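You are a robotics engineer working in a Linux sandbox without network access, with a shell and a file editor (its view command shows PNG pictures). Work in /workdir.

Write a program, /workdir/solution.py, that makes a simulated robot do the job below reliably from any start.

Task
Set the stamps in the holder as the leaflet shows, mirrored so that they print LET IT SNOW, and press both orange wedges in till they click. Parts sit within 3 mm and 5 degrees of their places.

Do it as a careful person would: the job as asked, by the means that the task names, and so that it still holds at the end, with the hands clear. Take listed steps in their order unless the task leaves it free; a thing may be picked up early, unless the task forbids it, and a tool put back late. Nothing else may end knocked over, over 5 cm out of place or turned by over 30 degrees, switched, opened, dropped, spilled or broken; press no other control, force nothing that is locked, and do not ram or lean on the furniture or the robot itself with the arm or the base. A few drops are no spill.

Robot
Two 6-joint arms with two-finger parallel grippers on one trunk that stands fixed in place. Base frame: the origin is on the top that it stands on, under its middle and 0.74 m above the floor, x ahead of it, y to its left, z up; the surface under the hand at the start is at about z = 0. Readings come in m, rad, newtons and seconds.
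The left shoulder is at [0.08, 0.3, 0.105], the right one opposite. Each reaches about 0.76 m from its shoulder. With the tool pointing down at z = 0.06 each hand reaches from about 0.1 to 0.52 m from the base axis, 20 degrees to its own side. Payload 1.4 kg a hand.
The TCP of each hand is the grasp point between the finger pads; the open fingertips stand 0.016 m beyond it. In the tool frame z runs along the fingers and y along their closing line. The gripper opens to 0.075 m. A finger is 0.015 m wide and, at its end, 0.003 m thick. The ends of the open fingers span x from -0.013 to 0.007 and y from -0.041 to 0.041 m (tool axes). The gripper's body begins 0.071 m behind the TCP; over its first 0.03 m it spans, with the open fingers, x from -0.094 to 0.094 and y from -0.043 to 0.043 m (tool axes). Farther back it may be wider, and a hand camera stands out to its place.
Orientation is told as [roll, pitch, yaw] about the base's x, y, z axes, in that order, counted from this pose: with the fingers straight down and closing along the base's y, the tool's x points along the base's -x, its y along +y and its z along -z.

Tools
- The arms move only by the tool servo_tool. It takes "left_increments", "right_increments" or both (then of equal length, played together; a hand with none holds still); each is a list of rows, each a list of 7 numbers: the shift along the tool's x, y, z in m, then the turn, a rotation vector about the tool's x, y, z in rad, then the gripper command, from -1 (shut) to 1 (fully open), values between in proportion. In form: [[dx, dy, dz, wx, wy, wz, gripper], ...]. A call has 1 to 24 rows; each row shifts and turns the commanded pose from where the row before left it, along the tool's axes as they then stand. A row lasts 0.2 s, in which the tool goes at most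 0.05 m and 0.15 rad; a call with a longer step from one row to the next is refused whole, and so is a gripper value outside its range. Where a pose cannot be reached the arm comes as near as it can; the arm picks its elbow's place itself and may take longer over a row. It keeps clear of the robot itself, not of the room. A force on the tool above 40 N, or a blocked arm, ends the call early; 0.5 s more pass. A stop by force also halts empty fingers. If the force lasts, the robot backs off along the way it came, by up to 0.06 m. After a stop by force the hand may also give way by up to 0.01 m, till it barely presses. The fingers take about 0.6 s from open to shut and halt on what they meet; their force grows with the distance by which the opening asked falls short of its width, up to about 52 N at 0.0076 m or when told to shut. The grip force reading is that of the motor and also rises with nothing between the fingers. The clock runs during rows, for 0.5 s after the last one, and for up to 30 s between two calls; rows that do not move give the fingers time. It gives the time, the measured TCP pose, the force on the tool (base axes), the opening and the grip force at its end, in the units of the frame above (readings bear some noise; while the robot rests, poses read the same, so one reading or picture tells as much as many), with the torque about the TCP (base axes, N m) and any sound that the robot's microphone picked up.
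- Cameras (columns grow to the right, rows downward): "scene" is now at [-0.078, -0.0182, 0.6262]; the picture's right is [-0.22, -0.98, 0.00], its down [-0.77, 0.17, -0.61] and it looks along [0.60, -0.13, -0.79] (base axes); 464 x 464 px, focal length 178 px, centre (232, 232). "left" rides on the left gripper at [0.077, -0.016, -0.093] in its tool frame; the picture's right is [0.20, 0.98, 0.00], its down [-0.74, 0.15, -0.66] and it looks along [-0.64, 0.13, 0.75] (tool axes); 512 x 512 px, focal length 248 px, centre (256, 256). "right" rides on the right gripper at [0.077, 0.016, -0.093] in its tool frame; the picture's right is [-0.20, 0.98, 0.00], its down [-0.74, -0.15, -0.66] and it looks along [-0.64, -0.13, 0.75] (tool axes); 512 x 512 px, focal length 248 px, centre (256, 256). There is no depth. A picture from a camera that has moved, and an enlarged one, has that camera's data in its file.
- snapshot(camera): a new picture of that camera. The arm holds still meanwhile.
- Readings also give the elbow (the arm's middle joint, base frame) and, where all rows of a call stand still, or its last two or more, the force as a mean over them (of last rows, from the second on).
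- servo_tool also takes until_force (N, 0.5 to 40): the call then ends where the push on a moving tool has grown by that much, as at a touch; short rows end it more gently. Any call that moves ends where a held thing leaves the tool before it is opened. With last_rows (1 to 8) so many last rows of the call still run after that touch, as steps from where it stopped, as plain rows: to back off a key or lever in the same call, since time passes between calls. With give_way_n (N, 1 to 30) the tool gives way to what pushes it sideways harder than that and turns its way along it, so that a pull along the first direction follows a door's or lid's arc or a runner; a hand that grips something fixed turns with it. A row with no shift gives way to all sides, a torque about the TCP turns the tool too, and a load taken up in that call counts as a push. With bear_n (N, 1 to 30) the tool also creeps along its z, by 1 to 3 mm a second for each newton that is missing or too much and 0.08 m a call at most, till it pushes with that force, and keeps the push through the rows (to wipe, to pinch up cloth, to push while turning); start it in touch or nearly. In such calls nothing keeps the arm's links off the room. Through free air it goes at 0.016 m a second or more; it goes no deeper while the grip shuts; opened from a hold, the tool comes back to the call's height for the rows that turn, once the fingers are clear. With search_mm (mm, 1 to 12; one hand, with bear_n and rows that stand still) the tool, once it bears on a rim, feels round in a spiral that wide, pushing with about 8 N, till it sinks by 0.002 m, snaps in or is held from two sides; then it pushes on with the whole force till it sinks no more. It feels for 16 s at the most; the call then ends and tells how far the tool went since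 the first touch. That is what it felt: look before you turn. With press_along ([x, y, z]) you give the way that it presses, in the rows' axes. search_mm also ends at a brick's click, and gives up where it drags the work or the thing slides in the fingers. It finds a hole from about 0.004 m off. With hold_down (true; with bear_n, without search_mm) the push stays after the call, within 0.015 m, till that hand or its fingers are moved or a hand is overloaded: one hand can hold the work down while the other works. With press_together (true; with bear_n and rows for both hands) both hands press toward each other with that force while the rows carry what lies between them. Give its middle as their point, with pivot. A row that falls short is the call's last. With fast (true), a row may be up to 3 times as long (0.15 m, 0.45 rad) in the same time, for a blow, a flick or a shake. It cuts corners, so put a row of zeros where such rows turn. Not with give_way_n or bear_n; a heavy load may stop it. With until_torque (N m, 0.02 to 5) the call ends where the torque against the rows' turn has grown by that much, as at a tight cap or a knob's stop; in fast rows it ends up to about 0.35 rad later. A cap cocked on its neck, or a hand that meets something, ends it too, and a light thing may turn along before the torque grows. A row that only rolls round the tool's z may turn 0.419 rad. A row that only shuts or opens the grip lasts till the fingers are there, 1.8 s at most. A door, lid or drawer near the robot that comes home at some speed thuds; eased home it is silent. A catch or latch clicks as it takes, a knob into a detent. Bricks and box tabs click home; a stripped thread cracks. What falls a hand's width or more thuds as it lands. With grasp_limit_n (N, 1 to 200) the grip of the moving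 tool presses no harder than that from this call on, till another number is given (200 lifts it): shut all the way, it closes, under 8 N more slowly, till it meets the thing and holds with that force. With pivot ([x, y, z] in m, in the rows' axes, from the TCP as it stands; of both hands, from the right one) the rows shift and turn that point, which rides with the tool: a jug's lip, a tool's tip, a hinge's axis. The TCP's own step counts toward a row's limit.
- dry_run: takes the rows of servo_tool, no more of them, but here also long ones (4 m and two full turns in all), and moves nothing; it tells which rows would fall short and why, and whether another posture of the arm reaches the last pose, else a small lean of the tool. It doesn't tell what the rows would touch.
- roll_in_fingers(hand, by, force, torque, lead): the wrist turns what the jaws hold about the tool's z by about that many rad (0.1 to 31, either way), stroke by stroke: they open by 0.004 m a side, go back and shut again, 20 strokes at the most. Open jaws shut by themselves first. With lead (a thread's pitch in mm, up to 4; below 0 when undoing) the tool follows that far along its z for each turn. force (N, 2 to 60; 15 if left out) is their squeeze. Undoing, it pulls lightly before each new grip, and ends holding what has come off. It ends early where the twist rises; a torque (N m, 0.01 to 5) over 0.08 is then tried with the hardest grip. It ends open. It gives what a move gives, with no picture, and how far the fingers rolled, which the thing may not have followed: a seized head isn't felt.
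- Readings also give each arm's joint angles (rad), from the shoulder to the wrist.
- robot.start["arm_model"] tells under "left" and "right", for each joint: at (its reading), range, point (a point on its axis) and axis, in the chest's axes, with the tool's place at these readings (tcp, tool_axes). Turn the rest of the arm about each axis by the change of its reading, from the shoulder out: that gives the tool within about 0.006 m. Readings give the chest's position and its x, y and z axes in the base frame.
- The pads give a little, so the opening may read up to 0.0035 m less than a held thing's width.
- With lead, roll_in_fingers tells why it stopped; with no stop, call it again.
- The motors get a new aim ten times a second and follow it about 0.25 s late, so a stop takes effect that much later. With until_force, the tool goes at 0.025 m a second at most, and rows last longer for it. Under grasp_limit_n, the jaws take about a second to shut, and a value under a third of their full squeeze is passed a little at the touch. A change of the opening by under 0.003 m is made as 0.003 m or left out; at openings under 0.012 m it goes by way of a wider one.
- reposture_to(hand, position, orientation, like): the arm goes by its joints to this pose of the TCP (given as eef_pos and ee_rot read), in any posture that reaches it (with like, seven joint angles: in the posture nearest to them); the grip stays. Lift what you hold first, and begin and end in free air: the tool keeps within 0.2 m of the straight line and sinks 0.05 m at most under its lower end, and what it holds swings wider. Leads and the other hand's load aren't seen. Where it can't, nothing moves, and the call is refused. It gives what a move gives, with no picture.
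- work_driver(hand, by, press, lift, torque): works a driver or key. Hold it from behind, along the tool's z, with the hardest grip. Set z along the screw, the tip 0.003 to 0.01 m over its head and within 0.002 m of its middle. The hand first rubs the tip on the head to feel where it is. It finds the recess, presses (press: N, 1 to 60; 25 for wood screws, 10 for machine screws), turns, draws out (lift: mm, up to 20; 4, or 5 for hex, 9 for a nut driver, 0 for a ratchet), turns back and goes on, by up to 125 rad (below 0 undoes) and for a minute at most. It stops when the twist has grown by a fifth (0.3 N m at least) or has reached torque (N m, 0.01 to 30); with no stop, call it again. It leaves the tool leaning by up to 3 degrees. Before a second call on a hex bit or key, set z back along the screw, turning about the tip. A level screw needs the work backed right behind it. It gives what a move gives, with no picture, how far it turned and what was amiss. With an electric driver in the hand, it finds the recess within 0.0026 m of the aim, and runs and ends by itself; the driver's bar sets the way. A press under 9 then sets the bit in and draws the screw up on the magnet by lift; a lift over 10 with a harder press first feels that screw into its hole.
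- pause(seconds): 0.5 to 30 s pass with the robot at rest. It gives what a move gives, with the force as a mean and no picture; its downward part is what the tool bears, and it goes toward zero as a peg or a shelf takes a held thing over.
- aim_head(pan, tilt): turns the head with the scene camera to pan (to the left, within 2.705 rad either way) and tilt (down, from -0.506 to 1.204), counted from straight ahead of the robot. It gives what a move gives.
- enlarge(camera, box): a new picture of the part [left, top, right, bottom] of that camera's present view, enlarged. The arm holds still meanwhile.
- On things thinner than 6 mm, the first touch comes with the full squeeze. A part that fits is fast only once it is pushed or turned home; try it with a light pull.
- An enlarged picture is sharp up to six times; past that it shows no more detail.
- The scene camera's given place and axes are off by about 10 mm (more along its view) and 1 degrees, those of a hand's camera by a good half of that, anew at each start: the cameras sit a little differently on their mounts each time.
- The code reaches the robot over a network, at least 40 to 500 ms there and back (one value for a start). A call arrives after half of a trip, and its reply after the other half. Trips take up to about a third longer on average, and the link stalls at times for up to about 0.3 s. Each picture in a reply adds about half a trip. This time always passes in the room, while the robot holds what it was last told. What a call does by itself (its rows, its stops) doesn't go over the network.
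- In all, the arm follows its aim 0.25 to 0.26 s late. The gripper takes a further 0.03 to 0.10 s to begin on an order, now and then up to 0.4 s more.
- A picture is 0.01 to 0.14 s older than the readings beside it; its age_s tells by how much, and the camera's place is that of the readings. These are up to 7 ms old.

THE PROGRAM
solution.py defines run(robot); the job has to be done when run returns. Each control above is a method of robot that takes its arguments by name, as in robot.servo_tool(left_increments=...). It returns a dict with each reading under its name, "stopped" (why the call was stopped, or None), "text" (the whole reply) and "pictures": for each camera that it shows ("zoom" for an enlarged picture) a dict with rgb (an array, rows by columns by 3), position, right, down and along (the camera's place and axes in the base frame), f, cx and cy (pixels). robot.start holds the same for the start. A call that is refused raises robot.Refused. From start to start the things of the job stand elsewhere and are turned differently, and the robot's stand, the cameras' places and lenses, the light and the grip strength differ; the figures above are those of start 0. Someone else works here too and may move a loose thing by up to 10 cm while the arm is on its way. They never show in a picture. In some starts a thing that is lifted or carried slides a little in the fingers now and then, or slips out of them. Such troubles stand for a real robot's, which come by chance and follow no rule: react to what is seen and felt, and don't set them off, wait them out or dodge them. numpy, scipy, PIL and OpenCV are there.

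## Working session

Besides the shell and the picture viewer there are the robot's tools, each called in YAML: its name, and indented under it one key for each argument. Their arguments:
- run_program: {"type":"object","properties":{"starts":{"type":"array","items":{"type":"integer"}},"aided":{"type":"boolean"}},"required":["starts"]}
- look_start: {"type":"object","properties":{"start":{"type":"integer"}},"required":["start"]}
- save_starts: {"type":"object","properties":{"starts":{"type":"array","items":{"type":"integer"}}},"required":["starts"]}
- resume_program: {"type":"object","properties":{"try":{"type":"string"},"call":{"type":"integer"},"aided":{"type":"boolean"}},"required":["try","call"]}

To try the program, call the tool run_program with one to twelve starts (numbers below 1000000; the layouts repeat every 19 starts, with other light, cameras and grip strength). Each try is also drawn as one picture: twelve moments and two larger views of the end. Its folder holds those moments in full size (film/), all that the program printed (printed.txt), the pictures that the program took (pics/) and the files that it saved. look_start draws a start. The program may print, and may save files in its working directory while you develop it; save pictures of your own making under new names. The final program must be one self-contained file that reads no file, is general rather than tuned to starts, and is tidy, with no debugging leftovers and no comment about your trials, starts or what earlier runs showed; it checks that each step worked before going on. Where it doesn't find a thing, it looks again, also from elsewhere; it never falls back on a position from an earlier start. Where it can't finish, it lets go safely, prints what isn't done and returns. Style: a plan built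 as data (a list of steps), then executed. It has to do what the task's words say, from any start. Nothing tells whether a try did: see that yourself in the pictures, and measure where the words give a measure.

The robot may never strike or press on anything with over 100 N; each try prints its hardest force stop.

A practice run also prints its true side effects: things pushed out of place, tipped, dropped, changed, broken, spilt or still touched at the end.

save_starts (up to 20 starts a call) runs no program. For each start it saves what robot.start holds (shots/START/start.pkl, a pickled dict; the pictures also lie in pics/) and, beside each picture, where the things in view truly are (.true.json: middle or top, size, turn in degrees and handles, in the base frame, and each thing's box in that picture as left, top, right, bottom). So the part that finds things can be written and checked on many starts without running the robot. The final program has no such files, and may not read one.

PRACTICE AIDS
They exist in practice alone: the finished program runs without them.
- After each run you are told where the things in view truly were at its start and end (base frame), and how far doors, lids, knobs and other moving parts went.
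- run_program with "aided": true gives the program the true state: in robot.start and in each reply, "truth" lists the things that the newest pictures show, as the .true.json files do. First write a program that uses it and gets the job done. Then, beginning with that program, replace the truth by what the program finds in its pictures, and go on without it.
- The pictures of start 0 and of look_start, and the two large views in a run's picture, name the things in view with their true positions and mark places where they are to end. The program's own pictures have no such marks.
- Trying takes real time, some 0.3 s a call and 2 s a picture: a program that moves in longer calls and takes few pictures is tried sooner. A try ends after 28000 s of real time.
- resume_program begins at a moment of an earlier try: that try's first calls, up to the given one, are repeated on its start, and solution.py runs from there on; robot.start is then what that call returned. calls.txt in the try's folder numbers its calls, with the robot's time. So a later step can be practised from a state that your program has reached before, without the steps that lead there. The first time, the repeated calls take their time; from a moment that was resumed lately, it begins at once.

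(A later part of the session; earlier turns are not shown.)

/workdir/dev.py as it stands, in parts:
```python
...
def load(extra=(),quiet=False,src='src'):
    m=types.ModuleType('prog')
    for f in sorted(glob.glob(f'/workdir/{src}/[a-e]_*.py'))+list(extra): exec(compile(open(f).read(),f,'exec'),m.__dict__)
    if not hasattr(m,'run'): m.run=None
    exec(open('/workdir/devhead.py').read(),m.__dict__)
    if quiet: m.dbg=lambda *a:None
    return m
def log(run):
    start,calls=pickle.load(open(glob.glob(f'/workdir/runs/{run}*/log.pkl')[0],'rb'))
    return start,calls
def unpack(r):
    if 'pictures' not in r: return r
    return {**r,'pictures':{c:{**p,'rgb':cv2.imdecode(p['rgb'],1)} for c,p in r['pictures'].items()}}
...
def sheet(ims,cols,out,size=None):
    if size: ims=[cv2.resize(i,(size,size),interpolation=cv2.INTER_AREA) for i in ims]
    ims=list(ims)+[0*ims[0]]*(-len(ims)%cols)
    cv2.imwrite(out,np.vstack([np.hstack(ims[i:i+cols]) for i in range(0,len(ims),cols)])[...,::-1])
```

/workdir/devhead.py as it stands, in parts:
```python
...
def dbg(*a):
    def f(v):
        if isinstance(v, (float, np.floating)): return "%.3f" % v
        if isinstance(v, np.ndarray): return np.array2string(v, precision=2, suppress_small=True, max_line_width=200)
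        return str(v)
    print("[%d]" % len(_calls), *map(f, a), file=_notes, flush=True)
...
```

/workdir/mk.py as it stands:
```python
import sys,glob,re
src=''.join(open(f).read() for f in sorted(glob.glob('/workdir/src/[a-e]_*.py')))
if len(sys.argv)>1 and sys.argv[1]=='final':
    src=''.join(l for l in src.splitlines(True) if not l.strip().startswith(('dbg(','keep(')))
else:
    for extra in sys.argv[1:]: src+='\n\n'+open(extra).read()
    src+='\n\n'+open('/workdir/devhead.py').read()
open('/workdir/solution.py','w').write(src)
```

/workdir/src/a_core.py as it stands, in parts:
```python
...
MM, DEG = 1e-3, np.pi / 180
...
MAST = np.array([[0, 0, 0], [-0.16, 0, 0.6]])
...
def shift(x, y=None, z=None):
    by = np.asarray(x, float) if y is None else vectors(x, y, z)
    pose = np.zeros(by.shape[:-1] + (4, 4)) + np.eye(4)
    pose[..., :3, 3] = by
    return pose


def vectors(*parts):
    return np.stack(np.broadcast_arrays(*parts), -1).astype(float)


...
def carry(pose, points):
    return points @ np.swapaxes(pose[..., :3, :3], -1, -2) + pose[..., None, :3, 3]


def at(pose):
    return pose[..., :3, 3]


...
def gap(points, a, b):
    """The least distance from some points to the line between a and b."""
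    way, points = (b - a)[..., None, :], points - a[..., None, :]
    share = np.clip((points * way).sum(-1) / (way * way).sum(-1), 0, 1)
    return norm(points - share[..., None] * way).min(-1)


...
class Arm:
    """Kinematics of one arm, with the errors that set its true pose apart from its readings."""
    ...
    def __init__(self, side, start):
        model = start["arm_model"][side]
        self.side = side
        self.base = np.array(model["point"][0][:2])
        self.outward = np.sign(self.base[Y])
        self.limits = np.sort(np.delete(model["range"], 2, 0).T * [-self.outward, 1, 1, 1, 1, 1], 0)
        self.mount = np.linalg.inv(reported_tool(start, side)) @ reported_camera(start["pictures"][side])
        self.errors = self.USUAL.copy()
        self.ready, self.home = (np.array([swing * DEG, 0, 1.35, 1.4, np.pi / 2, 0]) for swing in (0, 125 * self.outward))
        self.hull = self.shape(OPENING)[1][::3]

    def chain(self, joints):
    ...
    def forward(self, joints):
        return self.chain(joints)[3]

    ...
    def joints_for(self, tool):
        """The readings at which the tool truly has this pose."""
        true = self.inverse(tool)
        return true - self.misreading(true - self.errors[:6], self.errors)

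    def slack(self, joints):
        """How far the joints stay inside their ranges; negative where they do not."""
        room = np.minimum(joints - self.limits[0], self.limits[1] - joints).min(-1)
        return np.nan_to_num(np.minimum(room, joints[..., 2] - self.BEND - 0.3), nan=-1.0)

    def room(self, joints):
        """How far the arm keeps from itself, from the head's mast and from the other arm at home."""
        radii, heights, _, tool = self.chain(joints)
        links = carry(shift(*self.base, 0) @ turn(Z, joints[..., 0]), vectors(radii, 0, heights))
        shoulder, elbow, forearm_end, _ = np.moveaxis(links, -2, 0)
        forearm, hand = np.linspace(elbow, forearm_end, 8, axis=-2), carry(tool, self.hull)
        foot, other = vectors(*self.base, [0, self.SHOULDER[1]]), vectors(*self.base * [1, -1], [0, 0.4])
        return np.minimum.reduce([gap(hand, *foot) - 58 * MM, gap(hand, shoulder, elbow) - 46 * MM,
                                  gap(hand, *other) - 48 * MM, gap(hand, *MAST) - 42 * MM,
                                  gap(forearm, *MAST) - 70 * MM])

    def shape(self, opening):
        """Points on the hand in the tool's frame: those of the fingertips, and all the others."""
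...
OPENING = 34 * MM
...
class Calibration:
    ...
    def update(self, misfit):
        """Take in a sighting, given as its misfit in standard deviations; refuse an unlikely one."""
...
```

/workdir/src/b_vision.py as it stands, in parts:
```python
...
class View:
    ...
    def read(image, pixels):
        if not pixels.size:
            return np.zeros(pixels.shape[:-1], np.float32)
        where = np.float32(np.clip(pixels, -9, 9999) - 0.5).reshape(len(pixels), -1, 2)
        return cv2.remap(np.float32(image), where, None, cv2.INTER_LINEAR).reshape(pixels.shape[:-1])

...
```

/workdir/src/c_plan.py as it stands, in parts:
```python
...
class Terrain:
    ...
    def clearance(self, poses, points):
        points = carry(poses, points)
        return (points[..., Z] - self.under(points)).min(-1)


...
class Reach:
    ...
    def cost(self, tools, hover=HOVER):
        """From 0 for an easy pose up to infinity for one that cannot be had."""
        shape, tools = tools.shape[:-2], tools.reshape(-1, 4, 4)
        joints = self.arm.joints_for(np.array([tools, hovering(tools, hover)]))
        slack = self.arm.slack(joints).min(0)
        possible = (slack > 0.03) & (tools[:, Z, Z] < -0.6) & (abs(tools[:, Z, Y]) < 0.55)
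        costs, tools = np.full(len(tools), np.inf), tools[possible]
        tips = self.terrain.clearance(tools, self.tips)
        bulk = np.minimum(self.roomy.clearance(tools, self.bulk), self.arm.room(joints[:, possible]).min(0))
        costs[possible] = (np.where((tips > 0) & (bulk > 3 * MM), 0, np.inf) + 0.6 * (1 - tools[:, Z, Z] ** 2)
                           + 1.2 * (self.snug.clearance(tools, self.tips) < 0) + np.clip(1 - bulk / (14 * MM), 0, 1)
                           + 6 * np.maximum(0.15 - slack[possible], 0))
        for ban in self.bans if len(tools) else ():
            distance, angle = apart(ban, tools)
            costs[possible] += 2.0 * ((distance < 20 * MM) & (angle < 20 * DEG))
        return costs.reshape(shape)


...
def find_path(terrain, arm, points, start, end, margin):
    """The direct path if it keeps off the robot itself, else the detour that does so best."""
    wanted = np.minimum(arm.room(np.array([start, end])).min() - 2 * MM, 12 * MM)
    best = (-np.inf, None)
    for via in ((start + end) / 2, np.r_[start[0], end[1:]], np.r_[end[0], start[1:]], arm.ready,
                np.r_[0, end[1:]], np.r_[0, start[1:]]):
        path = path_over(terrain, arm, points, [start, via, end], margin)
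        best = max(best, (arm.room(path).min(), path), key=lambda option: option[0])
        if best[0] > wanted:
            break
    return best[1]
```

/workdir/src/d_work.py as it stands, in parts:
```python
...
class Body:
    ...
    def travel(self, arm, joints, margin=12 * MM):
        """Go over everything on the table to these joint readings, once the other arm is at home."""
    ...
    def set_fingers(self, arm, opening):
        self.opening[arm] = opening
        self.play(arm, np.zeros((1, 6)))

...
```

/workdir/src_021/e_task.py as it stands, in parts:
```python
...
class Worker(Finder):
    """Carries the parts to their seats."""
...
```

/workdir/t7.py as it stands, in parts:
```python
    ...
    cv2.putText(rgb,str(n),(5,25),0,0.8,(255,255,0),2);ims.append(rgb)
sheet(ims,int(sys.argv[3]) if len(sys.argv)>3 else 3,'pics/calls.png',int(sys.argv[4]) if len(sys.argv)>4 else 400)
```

```bash
cd /workdir; cat > t30.py <<'EOF'
from dev import *
from scipy.optimize import least_squares,minimize
m=load(quiet=True);globals().update({k:v for k,v in m.__dict__.items() if k[0]!='_'})
st=pickle.load(open('shots/0/start.pkl','rb'));arm=Arm('right',st)
B,ok=pickle.load(open('selfc.pkl','rb'));r=arm.room(B)*1e3
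T=arm.forward(B)
for q,t,x in sorted(zip(map(tuple,B),T,r),key=lambda a:-a[2])[:40]: print(round(q[0]/DEG),round(x),((at(t)-[.06,-.3,0])*1e3).round(),t[:3,Z],t[:3,Y])
EOF
python3 t30.py
```

```text
-100 45 [   3. -133.   47.] [ 0.11  0.37 -0.92] [ 0.83 -0.55 -0.12]
-110 45 [-117. -222.   23.] [-0.41 -0.48 -0.77] [ 0.86 -0.49 -0.14]
-106 42 [  36. -162.   20.] [ 0.17 -0.22 -0.96] [-0.05 -0.98  0.22]
-115 42 [  11. -135.   53.] [ 0.41  0.34 -0.85] [ 0.31 -0.92 -0.23]
46 41 [ 50. 106.  56.] [-0.4  -0.26 -0.88] [-0.32  0.94 -0.14]
-78 38 [ -43. -126.   27.] [-0.32  0.35 -0.88] [0.58 0.8  0.11]
-83 37 [  51. -111.   56.] [ 0.08  0.45 -0.89] [ 0.96 -0.26 -0.05]
-82 37 [ -34. -145.   25.] [-0.54  0.06 -0.84] [-0.09 -1.   -0.01]
-76 37 [ -68. -135.   25.] [-0.43  0.12 -0.89] [ 0.29  0.96 -0.01]
-52 36 [   6. -134.   36.] [-0.49  0.19 -0.85] [0.03 0.98 0.2 ]
-55 36 [   2. -134.   35.] [-0.48  0.21 -0.85] [0.14 0.98 0.15]
84 36 [ 76. 128.  27.] [ 0.12 -0.01 -0.99] [-0.37 -0.93 -0.03]
-96 35 [ -55. -109.   26.] [-0.04  0.45 -0.89] [0.83 0.52 0.22]
90 34 [ 83. 105.  31.] [ 0.3  -0.42 -0.85] [-0.57 -0.8   0.2 ]
-67 33 [  19. -129.   33.] [-0.09  0.23 -0.97] [0.35 0.92 0.19]
-74 32 [ -44. -135.   43.] [-0.29  0.15 -0.95] [0.1  0.99 0.12]
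-95 32 [  51. -128.   24.] [ 0.15  0.15 -0.98] [ 0.38 -0.92 -0.08]
-112 32 [ -29. -130.   34.] [ 0.45  0.13 -0.88] [0.1  0.97 0.2 ]
-107 31 [ -16. -126.   42.] [ 0.15  0.31 -0.94] [ 0.79 -0.61 -0.08]
-114 30 [  29. -155.   40.] [ 0.21 -0.26 -0.94] [-0.16 -0.96  0.23]
-51 30 [  32. -125.   35.] [-0.3   0.17 -0.94] [0.05 0.99 0.16]
-56 30 [  11. -141.   24.] [-0.25  0.08 -0.96] [-0.42  0.89  0.19]
-60 30 [  22. -144.   30.] [-0.47 -0.27 -0.84] [ 0.37 -0.93  0.1 ]
-82 29 [  58. -101.   26.] [ 0.11  0.46 -0.88] [ 0.97 -0.23 -0.01]
39 29 [ 50. 120.  58.] [-0.32 -0.06 -0.95] [ 0.29  0.95 -0.15]
-90 29 [  13. -129.   52.] [-0.06 -0.   -1.  ] [ 0.82 -0.57 -0.05]
41 29 [ 28. 132.  43.] [-0.42  0.01 -0.91] [ 0.25  0.96 -0.1 ]
-108 28 [ -32. -127.   69.] [-0.13  0.24 -0.96] [-0.41 -0.9  -0.17]
-108 28 [  31. -125.   60.] [ 0.37  0.22 -0.9 ] [ 0.6  -0.8   0.06]
27 27 [ 50. 117.  24.] [-0.47  0.08 -0.88] [ 0.51  0.84 -0.19]
55 27 [ 50. 116.  70.] [-0.5  -0.03 -0.87] [-0.34 -0.91  0.22]
39 27 [ 36. 129.  39.] [-0.35  0.04 -0.94] [ 0.36  0.93 -0.09]
-80 26 [  58. -107.   28.] [ 0.03  0.22 -0.97] [ 0.89 -0.45 -0.07]
-107 26 [ -27. -131.   32.] [ 0.34  0.   -0.94] [0.34 0.93 0.12]
-133 25 [ -16. -139.   42.] [ 0.27 -0.12 -0.95] [-0.32 -0.95  0.03]
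-87 25 [ -54. -111.   62.] [-0.17  0.35 -0.92] [0.61 0.77 0.18]
-98 25 [ -10. -137.   39.] [-0.17  0.08 -0.98] [ 0.27 -0.95 -0.13]
-88 25 [ -51. -137.   36.] [-0.54 -0.01 -0.84] [-0.21 -0.97  0.15]
-101 23 [  79. -114.   45.] [ 0.47  0.16 -0.87] [ 0.46 -0.89  0.08]
-97 23 [ -53. -159.   20.] [ 0.04 -0.2  -0.98] [-0.02  0.98 -0.2 ]
```

```bash
cd /workdir; cat >> t30.py <<'EOF'
print('-----')
tips,bulk=arm.shape(OPENING); pts=np.vstack([tips[::7],bulk[::3]]); H=carry(T,pts); Ho=carry(arm.forward(ok),pts); ro=arm.room(ok)*1e3
def plate(p,H):
    L,h,R=p*MM; a=np.array([.06,-.3-L,h]);b=np.array([.06,-.3+L,h]); return (gap(H,a,b)-R)*1e3
for p0 in ([70,5,50],[100,10,40],[50,20,70]):
    s=least_squares(lambda p:np.minimum(r+2.5,plate(p,H)),p0,loss='soft_l1',f_scale=3); e=np.minimum(r,plate(s.x,H)); print(s.x,np.percentile(e,[0,5,25,50,75,95,99,100]),np.percentile(np.minimum(ro,plate(s.x,Ho)),[0,25,50]))
EOF
python3 t30.py | sed -n '/-----/,$p'
```

```text
-----
[68.24 29.82 46.84] [-19.8  -10.53  -5.27  -2.18   0.93   6.56  10.45  17.54] [-8.14 -3.92  1.87]
[68.24 29.82 46.84] [-19.8  -10.53  -5.27  -2.18   0.93   6.56  10.45  17.54] [-8.14 -3.92  1.87]
[68.24 29.82 46.84] [-19.8  -10.53  -5.27  -2.18   0.93   6.56  10.45  17.54] [-8.14 -3.92  1.87]
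```

```bash
cd /workdir; python3 - <<'EOF'
p='src/a_core.py'; s=open(p).read()
s=s.replace("        self.hull = self.shape(OPENING)[1][::3]\n","        tips, bulk = self.shape(OPENING)\n        self.hull = np.vstack([tips[::7], bulk[::3]])\n")
s=s.replace('''        return np.minimum.reduce([gap(hand, *foot) - 58 * MM, gap(hand, shoulder, elbow) - 46 * MM,
                                  gap(hand, *other) - 48 * MM, gap(hand, *MAST) - 42 * MM,
                                  gap(forearm, *MAST) - 70 * MM])''','''        plate = vectors(self.base[X], self.base[Y] + np.array([-68, 68]) * MM, 30 * MM)
        return np.minimum.reduce([gap(hand, *foot) - 58 * MM, gap(hand, *plate) - 48 * MM,
                                  gap(hand, shoulder, elbow) - 46 * MM, gap(hand, *other) - 48 * MM,
                                  gap(hand, *MAST) - 44 * MM, gap(forearm, *MAST) - 70 * MM])''')
open(p,'w').write(s)
p='src/c_plan.py'; s=open(p).read()
old=s[s.index("        bulk = np.minimum(self.roomy.clearance(tools, self.bulk)"):s.index("        for ban in self.bans if len(tools)")]
new='''        bulk = np.minimum(self.roomy.clearance(tools, self.bulk) / (14 * MM),
                          self.arm.room(joints[:, possible]).min(0) / (22 * MM))
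        costs[possible] = (np.where((tips > 0) & (bulk > 0.15), 0, np.inf) + 0.6 * (1 - tools[:, Z, Z] ** 2)
                           + 1.2 * (self.snug.clearance(tools, self.tips) < 0) + 1.3 * np.clip(1 - bulk, 0, 1)
                           + 6 * np.maximum(0.15 - slack[possible], 0))
'''
s=s.replace(old,new)
s=s.replace("wanted = np.minimum(arm.room(np.array([start, end])).min() - 2 * MM, 12 * MM)","wanted = np.minimum(arm.room(np.array([start, end])).min() - 2 * MM, 18 * MM)")
open(p,'w').write(s)
EOF
cat t2.py; timeout 550 python3 t2.py "[4,6,11,15]"
```

```text
from dev import *
import time,json
m=load();globals().update({k:v for k,v in m.__dict__.items() if k[0]!='_'})
m.dbg=lambda *a:None
def truth(s):
    th={}
    for f in glob.glob(f'shots/{s}/pics/*.true.json'):
        for t in json.load(open(f))['things']: th[(t['name'],tuple(t['centre']))]=t
    return list(th.values())
rng=np.random.default_rng(int(sys.argv[2]) if len(sys.argv)>2 else 0)
ims=[]
for s in eval(sys.argv[1]):
    st=pickle.load(open(f'shots/{s}/start.pkl','rb'));arms=[Arm(h,st) for h in('right','left')]
    p=st['pictures']['scene'];v=View(p,reported_camera(p),white_balance([p]));tb=Table(arms)
    H=v.find_holder();th=truth(s)
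    hy=[t for t in th if 'shirt' in t['name']][0]['centre']
    tb.holder=shift(hy[0]+.022,hy[1]-.499,HOLDER_TOP)
    print(s,'holder',None if H is None else step_between(tb.holder,H)*1e3)
    tb.lay_out(v)
    c=at(tb.holder)[:2]+[.04,0];found=tb.board.copy()
    for t in th:
        if 'size' in t and max(t['size'])<.03:
            w='wedge' in t['name'];R=turn(Z,(t['yaw']+90)*DEG)
            if t['tilt']==90: R=R@FACES[1 if w else rng.integers(1,5)]
            elif t['tilt']: R=turn(Y,-t['tilt']*DEG)@R
            P=Part(WEDGE_SOLID if w else STAMP_SOLID,shift(np.array(t['centre'])-[0,0,.001*(t['tilt']<90)])@R)
            P.name=WEDGE if w else '*' if 'snow' in t['name'] else t['name'][7].upper();tb.parts.append(P)
    ims.append(cv2.cvtColor(np.uint8(np.clip(tb.terrain().heights[560:160:-1,900:100:-1],0,.15)**.5*650),cv2.COLOR_GRAY2RGB)[::2,::2])
    out=[];t0=time.time()
    for r,row in enumerate(ROWS):
        for i,name in enumerate([*row,WEDGE]):
            c=[P for P in tb.loose() if P.name==name]
            if not c: out.append(name+'?');continue
            P=min(c,key=lambda P:norm(at(P.pose)-at(tb.holder)))
            seat=shift(SLOT_X[r],-SLOT_HALF[1]+.012+.024*i-(.003 if i==6 else 0),-SLOT_DEPTH+.012);txt=name[0]+':'
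            for k in range(6):
                R=Route(tb,P,seat);cost,arm,tool,skew=R.first_grip();R.tries*=skew==0;P.put(swivelled(P.pose,skew));txt+='~%d'%(skew/DEG) if skew else ''
                if not np.isfinite(cost): txt+='FAIL%s'%at(P.pose).round(3);break
                g=np.linalg.inv(P.pose)@tool;tl=lambda T:round(np.arcsin(T[Z,X])/DEG)
                txt+='%s%+d'%(arm.side[0],tl(tool)) if tl(tool) else arm.side[0]
                if k==0:c0=cost
                goal=R.goal(arm,g)
                if goal is not None: txt+='>%s(%.1f)'%(tl(goal@g) or '',c0);break
                _,spot,ap=R.stopover(arm,g);pose=level(ap@np.linalg.inv(g));P.put(moved_to(pose,spot+[0,0,P.solid.rest_height(pose)]));txt+='>%s,'%(tl(ap) or '')
            P.put(tb.holder@seat);P.seat=seat;out.append(txt)
    print('   ',*out,'%.0fs'%(time.time()-t0),flush=True)
sheet(ims,4,'pics/a.png')
4 holder [-1.96  3.34 -7.36 14.3  -7.72  9.19]
    L:r>(0.0) E:r-25>-25(0.8) T:r-10>-10(0.1) *:r+5>5(0.1) I:r+25>25,r>(2.0) T:r-15>-15(0.3) w:r+35>-45,r>(2.6) *:r>(0.0) S:l>,l-45>35,r>(4.3) N:r-10>-10(0.2) O:r>,r-45>35,r>(3.2) W:r>(0.0) *:r-15>-15(0.3) w:r>,l-45>35,r>(3.2) 39s
6 holder [ 14.36  -7.3   21.28 -12.02 -35.17  10.08]
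    L:r-25>-25(0.8) E:r>(0.0) T:r-25>-25(0.8) *:r>(0.0) I:r+20>20(1.3) T:r-5>-5(0.0) w:r>,l-45>35,r>(3.2) *:r+35>-45,r>(2.2) S:r>(0.0) N:r-5>-5(0.0) O:r>(0.0) W:r>(0.0) *:r>(0.0) w:r>,l-45>35,r>(3.2) 40s
11 holder [-8.92 11.64  5.66 10.26  1.38 27.71]
    L:l-25>-25(0.8) E:l-4>20,r>(1.2) T:l-20>-20,r>(1.3) *:l-25>-25(0.8) I:l-25>-25(0.8) T:r>,r-5>-5(1.2) w:l>,l-45>35,r-10>-10(3.5) *:l>,r>(1.2) S:l>,r>(1.2) N:r>(0.0) O:r>(0.0) W:r-15>-15(0.3) *:r+40>35,r-5>-5(3.4) w:l-20>-20,l+35>-45,r-5>-5(3.6) 61s
15 holder [-12.4  -13.82   4.99 -10.05  -6.06  -8.61]
    L:r-5>-5(0.0) E:~-24r+30>30,r>(4.3) T:l-25>-25(0.8) *:r+5>5(0.0) I:r>(0.0) T:r>(0.0) w:r-15>-15,r+35>-45,r>(3.5) *:r-5>-5(0.0) S:l>,r>(1.2) N:r>(0.0) O:r>(0.0) W:r>,r>(1.1) *:r>(0.0) w:r-25>-25,l-45>35,r>(3.6) 44s
```

```bash
cd /workdir; cat > x_drop.py <<'EOF'
_insert, _state = Worker.insert, {}
def _dropping(self, arm, seat):
    rng = _state.setdefault("rng", np.random.default_rng(int(abs(self.robot.start["pictures"]["scene"]["position"][0]) * 1e6)))
    key = tuple((at(seat) * 1e3).round())
    if key not in _state:
        _state[key] = 1
        if rng.random() < 0.5:
            off = rng.uniform([-30, -40, 38], [30, 15, 65]) * MM
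            dbg("DROP", self.held.name, off * 1e3)
            self.travel(arm, arm.joints_for(self.table.holder @ shift(off) @ seat @ self.grasp))
            self.set_fingers(arm, 45 * MM)
            self.set_fingers(arm, 0)
    return _insert(self, arm, seat)
Worker.insert = _dropping
EOF
python3 mk.py x_drop.py; cp -r src src_023
```

```text
(no output)
```

run_program:
  starts: [133,134,135,136]

```text
start 133: the program ran to its end; ended at 614 s after 262 calls; force stops 0; side effects: none; picture: runs/023_start133/film.png
truly, at the start (base frame, m): letter l stamp middle [0.375, 0.164, 0.021], turned 159.0 degrees; letter t stamp middle [0.35, -0.449, 0.021], turned 24.0 degrees; snowflake peg stamp middle [0.298, 0.111, 0.021], turned 18.0 degrees; letter i stamp middle [0.258, -0.347, 0.021], turned 37.0 degrees; letter t stamp middle [0.386, 0.064, 0.021], turned 164.0 degrees; snowflake peg stamp middle [0.23, 0.115, 0.021], turned 92.0 degrees; letter s stamp middle [0.3, 0.056, 0.021], turned 125.0 degrees; letter n stamp middle [0.363, -0.392, 0.021], turned 168.0 degrees; letter o stamp middle [0.19, 0.125, 0.021], turned 176.0 degrees; letter w stamp middle [0.429, -0.023, 0.021], turned -51.0 degrees; snowflake peg stamp middle [0.181, -0.294, 0.021], turned 167.0 degrees; locking wedge middle [0.483, 0.003, 0.017], turned -97.0 degrees; locking wedge middle [0.348, -0.312, 0.017], turned -62.0 degrees; snowflake t-shirt middle [0.283, 0.379, 0.032], its own corners (two of the hem, then the upper outer ends) [[0.204, 0.375, 0.001], [0.276, 0.383, 0.001], [0.332, 0.281, 0.001], [0.228, 0.456, 0.001]], the middle of its top edge [0.367, 0.356, 0.005], 20% lying open; green project board middle [0.345, -0.12, 0.004], turned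 -90.0 degrees; stamp holder middle [0.305, -0.12, 0.018], turned -90.0 degrees
truly, at the end (base frame, m): letter l stamp middle [0.328, -0.19, 0.03], turned -90.0 degrees; letter e stamp middle [0.149, -0.34, 0.012], turned -16.0 degrees; letter t stamp middle [0.35, -0.449, 0.021], turned 24.0 degrees; snowflake peg stamp middle [0.298, 0.111, 0.021], turned 18.0 degrees; letter i stamp middle [0.258, -0.347, 0.021], turned 37.0 degrees; letter t stamp middle [0.386, 0.064, 0.021], turned 164.0 degrees; snowflake peg stamp middle [0.23, 0.115, 0.021], turned 92.0 degrees; letter s stamp middle [0.3, 0.056, 0.021], turned 125.0 degrees; letter n stamp middle [0.363, -0.392, 0.021], turned 168.0 degrees; letter o stamp middle [0.19, 0.125, 0.021], turned 176.0 degrees; letter w stamp middle [0.429, -0.023, 0.021], turned -51.0 degrees; snowflake peg stamp middle [0.181, -0.294, 0.021], turned 167.0 degrees; locking wedge middle [0.483, 0.003, 0.017], turned -97.0 degrees; locking wedge middle [0.348, -0.312, 0.017], turned -62.0 degrees
Stopped: E was not found. Not done: set E in row 1; set T in row 1; set * in row 1; set I in row 1; set T in row 1; set wedge in row 1; press the wedge of row 1 home; set * in row 2; set S in row 2; set N in row 2; set O in row 2; set W in row 2; set * in row 2; set wedge in row 2; press the wedge of row 2 home; check both rows; withdraw the hands

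start 134: the program ran to its end; ended at 750 s after 378 calls; force stops 0; side effects: none; picture: runs/023_start134/film.png
truly, at the start (base frame, m): letter l stamp middle [0.307, -0.04, 0.021], turned -117.0 degrees; letter t stamp middle [0.436, -0.424, 0.021], turned -179.0 degrees; snowflake peg stamp middle [0.195, 0.135, 0.021], turned 98.0 degrees; letter i stamp middle [0.228, -0.527, 0.012], turned 19.0 degrees; letter t stamp middle [0.445, -0.009, 0.021], turned -129.0 degrees; snowflake peg stamp middle [0.12, 0.074, 0.013], turned -87.0 degrees; letter s stamp middle [0.333, 0.069, 0.021], turned -159.0 degrees; letter n stamp middle [0.354, -0.397, 0.021], turned -25.0 degrees; letter o stamp middle [0.194, 0.058, 0.021], turned -125.0 degrees; letter w stamp middle [0.489, -0.144, 0.021], turned 180.0 degrees; snowflake peg stamp middle [0.205, -0.32, 0.021], turned -154.0 degrees; locking wedge middle [0.343, 0.008, 0.017], turned 120.0 degrees; locking wedge middle [0.407, -0.321, 0.017], turned 108.0 degrees; snowflake t-shirt middle [0.283, 0.329, 0.032], its own corners (two of the hem, then the upper outer ends) [[0.204, 0.325, 0.001], [0.276, 0.333, 0.001], [0.332, 0.231, 0.001], [0.228, 0.406, 0.001]], the middle of its top edge [0.367, 0.306, 0.005], 20% lying open; green project board middle [0.345, -0.17, 0.004], turned -90.0 degrees; stamp holder middle [0.305, -0.17, 0.018], turned -90.0 degrees
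truly, at the end (base frame, m): letter l stamp middle [0.328, -0.24, 0.03], turned -90.0 degrees; letter e stamp middle [0.328, -0.216, 0.03], turned -90.0 degrees; letter t stamp middle [0.338, -0.302, 0.021], turned -90.0 degrees; snowflake peg stamp middle [0.195, 0.135, 0.021], turned 98.0 degrees; letter i stamp middle [0.233, -0.41, 0.02], turned -60.0 degrees; letter t stamp middle [0.327, -0.188, 0.033], turned -90.0 degrees; snowflake peg stamp middle [0.12, 0.074, 0.013], turned -87.0 degrees; letter s stamp middle [0.333, 0.069, 0.021], turned -159.0 degrees; letter n stamp middle [0.354, -0.397, 0.021], turned -25.0 degrees; letter o stamp middle [0.194, 0.058, 0.021], turned -125.0 degrees; letter w stamp middle [0.489, -0.144, 0.021], turned -180.0 degrees; snowflake peg stamp middle [0.205, -0.32, 0.021], turned -154.0 degrees; locking wedge middle [0.343, 0.008, 0.017], turned 120.0 degrees; locking wedge middle [0.407, -0.321, 0.017], turned 108.0 degrees
Stopped: T could not be set. Not done: set T in row 1; set * in row 1; set I in row 1; set T in row 1; set wedge in row 1; press the wedge of row 1 home; set * in row 2; set S in row 2; set N in row 2; set O in row 2; set W in row 2; set * in row 2; set wedge in row 2; press the wedge of row 2 home; check both rows; withdraw the hands

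start 135: the program ran to its end; ended at 1138 s after 510 calls; force stops 0; side effects: none; picture: runs/023_start135/film.png
truly, at the start (base frame, m): letter l stamp middle [0.362, 0.149, 0.021], turned -83.0 degrees; letter e stamp middle [0.197, -0.176, 0.021], turned -3.0 degrees; letter t stamp middle [0.318, -0.278, 0.021], turned 80.0 degrees; snowflake peg stamp middle [0.148, 0.165, 0.012], turned 155.0 degrees; letter i stamp middle [0.181, -0.265, 0.021], turned 70.0 degrees; letter t stamp middle [0.47, -0.08, 0.021], turned -96.0 degrees; snowflake peg stamp middle [0.224, 0.057, 0.021], turned -89.0 degrees; letter s stamp middle [0.373, 0.201, 0.021], turned -57.0 degrees; letter n stamp middle [0.388, -0.351, 0.021], turned 40.0 degrees; letter o stamp middle [0.211, 0.097, 0.021], turned -80.0 degrees; letter w stamp middle [0.45, -0.148, 0.021], turned -94.0 degrees; locking wedge middle [0.433, -0.288, 0.017], turned -103.0 degrees; locking wedge middle [0.492, -0.22, 0.017], turned 97.0 degrees; snowflake t-shirt middle [0.283, 0.379, 0.032], its own corners (two of the hem, then the upper outer ends) [[0.204, 0.375, 0.001], [0.276, 0.383, 0.001], [0.332, 0.281, 0.001], [0.228, 0.456, 0.001]], the middle of its top edge [0.367, 0.356, 0.005], 20% lying open; green project board middle [0.345, -0.12, 0.004], turned -90.0 degrees; stamp holder middle [0.305, -0.12, 0.018], turned -90.0 degrees
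truly, at the end (base frame, m): letter l stamp middle [0.328, -0.19, 0.03], turned -90.0 degrees; letter e stamp middle [0.328, -0.166, 0.03], turned -90.0 degrees; letter t stamp middle [0.199, -0.153, 0.02], turned -151.0 degrees; snowflake peg stamp middle [0.148, 0.165, 0.012], turned 155.0 degrees; letter i stamp middle [0.329, -0.059, 0.035], turned -159.0 degrees; letter t stamp middle [0.328, -0.142, 0.03], turned -90.0 degrees; snowflake peg stamp middle [0.33, -0.089, 0.033], turned 0.0 degrees; letter s stamp middle [0.373, 0.201, 0.021], turned -57.0 degrees; letter n stamp middle [0.388, -0.351, 0.021], turned 40.0 degrees; letter o stamp middle [0.211, 0.097, 0.021], turned -80.0 degrees; letter w stamp middle [0.45, -0.148, 0.021], turned -94.0 degrees; snowflake peg stamp middle [0.328, -0.118, 0.03], turned 90.0 degrees; locking wedge middle [0.433, -0.288, 0.017], turned -103.0 degrees; locking wedge middle [0.492, -0.22, 0.017], turned 97.0 degrees
Stopped: I could not be set. Not done: set I in row 1; set T in row 1; set wedge in row 1; press the wedge of row 1 home; set * in row 2; set S in row 2; set N in row 2; set O in row 2; set W in row 2; set * in row 2; set wedge in row 2; press the wedge of row 2 home; check both rows; withdraw the hands

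start 136: the program ran to its end; ended at 741 s after 341 calls; force stops 0; side effects: none; picture: runs/023_start136/film.png
truly, at the start (base frame, m): letter l stamp middle [0.328, 0.082, 0.021], turned -90.0 degrees; letter e stamp middle [0.248, -0.325, 0.021], turned 17.0 degrees; letter t stamp middle [0.358, -0.401, 0.021], turned 106.0 degrees; snowflake peg stamp middle [0.193, 0.151, 0.021], turned 77.0 degrees; letter i stamp middle [0.216, -0.226, 0.021], turned 144.0 degrees; letter t stamp middle [0.415, 0.04, 0.021], turned 68.0 degrees; snowflake peg stamp middle [0.207, 0.228, 0.021], turned 137.0 degrees; letter s stamp middle [0.439, 0.154, 0.021], turned -99.0 degrees; letter n stamp middle [0.433, -0.361, 0.021], turned 177.0 degrees; letter o stamp middle [0.279, 0.098, 0.021], turned 136.0 degrees; letter w stamp middle [0.424, -0.26, 0.021], turned 68.0 degrees; snowflake peg stamp middle [0.201, -0.157, 0.021], turned 140.0 degrees; locking wedge middle [0.48, -0.121, 0.017], turned -104.0 degrees; locking wedge middle [0.486, 0.03, 0.017], turned -126.0 degrees; snowflake t-shirt middle [0.283, 0.429, 0.032], its own corners (two of the hem, then the upper outer ends) [[0.204, 0.425, 0.001], [0.276, 0.433, 0.001], [0.332, 0.331, 0.001], [0.228, 0.506, 0.001]], the middle of its top edge [0.367, 0.406, 0.005], 20% lying open; green project board middle [0.345, -0.07, 0.004], turned -90.0 degrees
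truly, at the end (base frame, m): letter l stamp middle [0.329, -0.14, 0.03], turned -90.0 degrees; letter e stamp middle [0.328, -0.116, 0.03], turned -90.0 degrees; letter t stamp middle [0.328, -0.092, 0.03], turned -90.0 degrees; snowflake peg stamp middle [0.328, -0.06, 0.03], turned 91.0 degrees; letter i stamp middle [0.216, -0.226, 0.021], turned 144.0 degrees; letter t stamp middle [0.283, -0.137, 0.037], turned 33.0 degrees; snowflake peg stamp middle [0.207, 0.228, 0.021], turned 137.0 degrees; letter s stamp middle [0.439, 0.154, 0.021], turned -99.0 degrees; letter n stamp middle [0.433, -0.361, 0.021], turned 177.0 degrees; letter o stamp middle [0.279, 0.098, 0.021], turned 136.0 degrees; letter w stamp middle [0.424, -0.26, 0.021], turned 68.0 degrees; snowflake peg stamp middle [0.404, -0.173, 0.021], turned 43.0 degrees; locking wedge middle [0.48, -0.121, 0.017], turned -104.0 degrees; locking wedge middle [0.486, 0.03, 0.017], turned -126.0 degrees
Stopped: * cannot be gripped where it lies. Not done: set * in row 1; set I in row 1; set T in row 1; set wedge in row 1; press the wedge of row 1 home; set * in row 2; set S in row 2; set N in row 2; set O in row 2; set W in row 2; set * in row 2; set wedge in row 2; press the wedge of row 2 home; check both rows; withdraw the hands
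```

```bash
cd /workdir; for s in 133 134 135 136; do echo == $s; grep "DROP\|MISHAP\|=====\|gone\|PICK" runs/023_start$s/notes.txt | cut -c1-150 | tail -n +6 | awk '{print}' | uniq -f1 | head -42; done
```

```text
== 133
[66] ===== set L in row 1
[66] PICK L left 1.179 [382.15 158.67  42.54] tilt -0.000 skew 0.000
[83] PICK L right -0.000 [350.16  26.81  37.29] tilt -0.000 skew 0.000
[106] ===== set E in row 1
== 134
[70] ===== set L in row 1
[70] PICK L right -0.000 [308.86 -37.05  42.5 ] tilt -0.000 skew 0.000
[77] DROP L [20.52 -5.33 48.14]
[80] MISHAP the part slipped out
[83] PICK L right 0.000 [ 345.96 -240.87   58.08] tilt -0.000 skew 0.000
[103] ===== set E in row 1
[103] PICK E right 0.032 [ 194.08 -419.48   40.99] tilt 5.000 skew 0.000
[105]   gone E
[105] MISHAP the part is not where it was
[110] PICK None right 3.334 [ 219.51 -534.19   33.16] tilt -0.000 skew 0.000
[120] MISHAP the spot is taken
[130] PICK E right 0.000 [ 228.97 -471.85   40.95] tilt -0.000 skew 0.000
[137] DROP E [-24.42 -19.58  40.64]
[140] MISHAP the part slipped out
[150]   gone None
[154] PICK E right 3.339 [ 303.7  -268.45   50.31] tilt -45.000 skew 0.000
[167] PICK E right 0.000 [ 195.19 -166.45   41.64] tilt 0.000 skew 0.000
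[189] ===== set T in row 1
[189] PICK T right 0.281 [444.88 -12.94  44.07] tilt -15.000 skew 0.000
[196] DROP T [-6.63  5.94 38.84]
[199] MISHAP the part slipped out
[207] PICK T right -0.000 [ 435.04 -429.07   41.18] tilt -0.000 skew 0.000
[219] MISHAP something is in the way over the slot
[232] PICK T right 0.599 [ 407.89 -379.32   38.33] tilt -20.000 skew 0.000
[244] MISHAP something is in the way over the slot
[257] PICK T right 2.032 [ 406.4 -373.9   38.1] tilt 5.000 skew 0.000
[269] MISHAP something is in the way over the slot
[282] PICK T right 2.599 [ 408.64 -379.33   39.03] tilt -20.000 skew 0.000
[294] MISHAP something is in the way over the slot
[307] PICK T right 4.032 [ 407.37 -375.26   38.2 ] tilt 5.000 skew 0.000
[319] MISHAP something is in the way over the slot
[332] PICK T right 4.599 [ 408.05 -377.54   38.93] tilt -20.000 skew 0.000
[344] MISHAP something is in the way over the slot
[357] PICK T right 6.032 [ 336.9  -303.38   37.81] tilt 5.000 skew 0.000
[369] MISHAP something is in the way over the slot
== 135
[63] ===== set L in row 1
[63] PICK L left 1.171 [363.17 151.64  42.33] tilt -0.000 skew 0.000
[79] PICK L right 0.000 [342.05  30.28  37.54] tilt -0.000 skew 0.000
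[89] DROP L [ 22.19 -18.39  54.2 ]
[92] MISHAP the part slipped out
[95] PICK L right -0.000 [ 356.27 -198.88   58.04] tilt -0.000 skew 0.000
[115] ===== set E in row 1
[115] PICK E right 0.757 [ 198.31 -169.94   40.35] tilt 10.000 skew 0.000
[122] DROP E [25.83 -2.99 64.52]
[125] MISHAP the part slipped out
[133] PICK None right 3.235 [ 378.75 -158.91   39.81] tilt -0.000 skew 0.000
[149] PICK E right 1.798 [ 190.07 -140.4    35.32] tilt 40.000 skew 0.000
[164] PICK E right -0.000 [ 203.49 -144.17   40.44] tilt -0.000 skew 0.000
[184] ===== set T in row 1
[184] PICK T right 0.000 [ 326.62 -273.89   40.68] tilt -0.000 skew 0.000
[192] DROP T [-11.43 -22.56  38.01]
[196] MISHAP the part slipped out
[199] PICK T right 0.281 [474.25 -76.43  40.89] tilt -15.000 skew 0.000
[225] ===== set * in row 1
[225] PICK * right 0.032 [227.56  63.45  42.16] tilt -5.000 skew 0.000
[232] DROP * [  2.14 -34.15  45.15]
[235] MISHAP the part slipped out
[238] PICK * right 0.000 [ 268.7  -427.15   41.5 ] tilt -0.000 skew 0.000
[260] ===== set I in row 1
[260] PICK I right 0.213 [ 188.48 -257.49   40.85] tilt 5.000 skew 0.000
[267] DROP I [19.63 14.52 51.25]
[270] MISHAP the part slipped out
[280] PICK I right 3.233 [392.85  -7.6   43.19] tilt -10.000 skew 0.000
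[296] PICK I right 2.142 [414.96 -53.12  35.49] tilt -45.000 skew 0.000
[304] MISHAP the part slipped out
[314] PICK None right 3.445 [ 295.89 -184.25   52.32] tilt 14.012 skew 0.000
[316] MISHAP the part needs another grip
[317] PICK None right 3.459 [ 287.11 -183.75   58.17] tilt -6.979 skew 0.000
[319] MISHAP the part is not where it was
[326] PICK None right 5.444 [ 295.87 -184.81   52.36] tilt 14.009 skew 0.000
[328] MISHAP the part needs another grip
[329] PICK None right 3.869 [ 281.33 -181.63   57.29] tilt -25.327 skew 0.000
[331] MISHAP the part is not where it was
[338] PICK None right 5.909 [ 286.9  -180.92   53.3 ] tilt -4.900 skew -24.000
[340] MISHAP the part is not where it was
[347] PICK None right 5.990 [ 290.03 -183.55   52.89] tilt 4.877 skew -24.000
[349] MISHAP the part is not where it was
== 136
[70] ===== set L in row 1
[70] PICK L right 0.183 [327.6   84.08  44.6 ] tilt -10.000 skew 0.000
[77] DROP L [ 22.19 -18.39  54.2 ]
[80] MISHAP the part slipped out
[90] PICK L right 4.470 [ 380.79 -110.48   36.87] tilt -10.000 skew 0.000
[106] PICK L right 2.052 [192.49 -94.25  34.07] tilt 35.000 skew 0.000
[119] PICK L right -0.000 [204.95 -95.3   43.87] tilt -0.000 skew 0.000
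[143] ===== set E in row 1
[143] PICK E right 1.117 [ 253.98 -327.89   40.08] tilt -0.000 skew 0.000
[156] PICK E right 0.000 [ 272.18 -272.3    37.02] tilt -0.000 skew 0.000
[164] DROP E [25.83 -2.99 64.52]
[167] MISHAP the part slipped out
[175] PICK None right 3.217 [ 402.51 -109.18   42.09] tilt -0.000 skew 0.000
[193] PICK None right 4.366 [190.35 -94.38  39.3 ] tilt 35.000 skew 0.000
[210] PICK E right 2.134 [ 272.36 -388.68   34.39] tilt 35.000 skew 0.000
[224] PICK E right 0.000 [ 306.88 -236.47   42.94] tilt -0.000 skew 0.000
[246] ===== set T in row 1
[246] PICK T right 1.165 [410.35  43.92  42.  ] tilt 10.000 skew 0.000
[260] PICK T right 0.032 [412.75 -61.53  38.04] tilt -5.000 skew 0.000
[267] DROP T [-11.43 -22.56  38.01]
[270] MISHAP the part slipped out
[273] PICK T right -0.000 [ 363.89 -407.98   37.23] tilt -0.000 skew 0.000
[297] ===== set * in row 1
[297] PICK * right 0.000 [ 202.28 -154.22   41.02] tilt -0.000 skew 0.000
[304] DROP * [  2.14 -34.15  45.15]
[307] MISHAP the part slipped out
[310] PICK * right 0.130 [190.26 151.01  46.64] tilt -10.000 skew 0.000
[332] MISHAP the part does not sit right
[334] PICK * right -0.000 [333.47 -56.4   49.87] tilt 0.000 skew 0.000
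[336] MISHAP the part is not where it was
[339] PICK * right inf [201.92 232.37  50.65] tilt -0.000 skew 0.000
```

```bash
cd /workdir; grep -v "play\|  off" runs/023_start133/notes.txt | sed -n '/===== set E/,$p' | cut -c1-170 | head -70; grep "parts \[" runs/023_start133/notes.txt
```

```text
[106] ===== set E in row 1
[109]  part? stamp 1.006 [ 152.05 -341.17   19.09]
[109]   moved [ 0.43  0.2  -1.13 -0.15  0.    0.  ]
[109]   is None [0.01 0.   0.  ] up [-1.  0.  0.] yaw -264.108
[109]  part? stamp 0.800 [ 183.81 -297.2    23.19]
[113]  part? stamp 0.978 [ 159.54 -341.73   16.19]
[113]   moved [ 2.9  -7.34  1.57  0.12 -0.   -0.  ]
[113]   is W [0.81 0.77 0.77] up [ 1.  0. -0.] yaw -37.262
[113]  part? stamp 0.455 [ 189.16 -298.35   22.04]
[114] leads 0
[115] leads 0
[118] leads 0
[119] leads 0
[122] leads 0
[126] leads 0
[130] leads 0
[134] leads 0
[136] leads 0
[138] leads 0
[140] leads 0
[142] leads 0
[144] leads 0
[146] leads 0
[148] leads 0
[150] leads 0
[152] leads 0
[154] leads 0
[156] leads 0
[160] leads 0
[162] leads 0
[163] leads 0
[164] leads 0
[167] leads 0
[168] leads 0
[171] leads 0
[175] leads 0
[179] leads 0
[183] leads 0
[185] leads 0
[187] leads 0
[189] leads 0
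[191] leads 0
[193] leads 0
[195] leads 0
[197] leads 0
[199] leads 0
[201] leads 0
[203] leads 0
[205] leads 0
[209] leads 0
[211] leads 0
[212] leads 0
[213] leads 0
[216] leads 0
[217] leads 0
[220] leads 0
[224] leads 0
[228] leads 0
[232] leads 0
[234] leads 0
[236] leads 0
[238] leads 0
[240] leads 0
[242] leads 0
[244] leads 0
[246] leads 0
[248] leads 0
[250] leads 0
[252] leads 0
[254] leads 0
[66] parts [('T', [354.0, -455.0, 21.0], 1.0), ('N', [368.0, -396.0, 23.0], 1.0), ('I', [263.0, -349.0, 23.0], 1.0), (None, [153.0, -340.0, 20.0], 0.0), ('wedge', [354.0, -315.0, 19.0], -0.0), ('*', [185.0, -295.0, 24.0], 1.0), ('W', [435.0, -27.0, 23.0], 1.0), ('wedge', [487.0, -1.0, 20.0], -0.0), ('S', [308.0, 54.0, 25.0], 1.0), ('T', [394.0, 61.0, 24.0], 1.0), ('*', [305.0, 109.0, 26.0], 1.0), ('*', [238.0, 115.0, 26.0], 1.0), ('O', [199.0, 125.0, 27.0], 1.0), ('L', [383.0, 161.0, 25.0], 1.0)]
```

```bash
cd /workdir; python3 - <<'EOF'
from dev import *
ims=[]
for run,ns in (('023_start133',[109,113]),('023_start134',range(200,207)),('023_start135',list(range(197,200))+list(range(236,239))+list(range(305,320))),('023_start136',list(range(271,274))+list(range(308,311))+list(range(330,340)))):
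    st,calls=log(run)
    for n in ns:
        r=unpack(calls[n-1][2])
        if not r.get('pictures'): continue
        rgb=np.clip(255*(list(r['pictures'].values())[0]['rgb']/255.)**0.75,0,255).astype(np.uint8).copy()
        cv2.putText(rgb,run[-3:]+':'+str(n),(5,25),0,0.8,(255,255,0),2);ims.append(rgb)
print(len(ims));sheet(ims,5,'pics/calls.png',380)
EOF
```

```text
17
```

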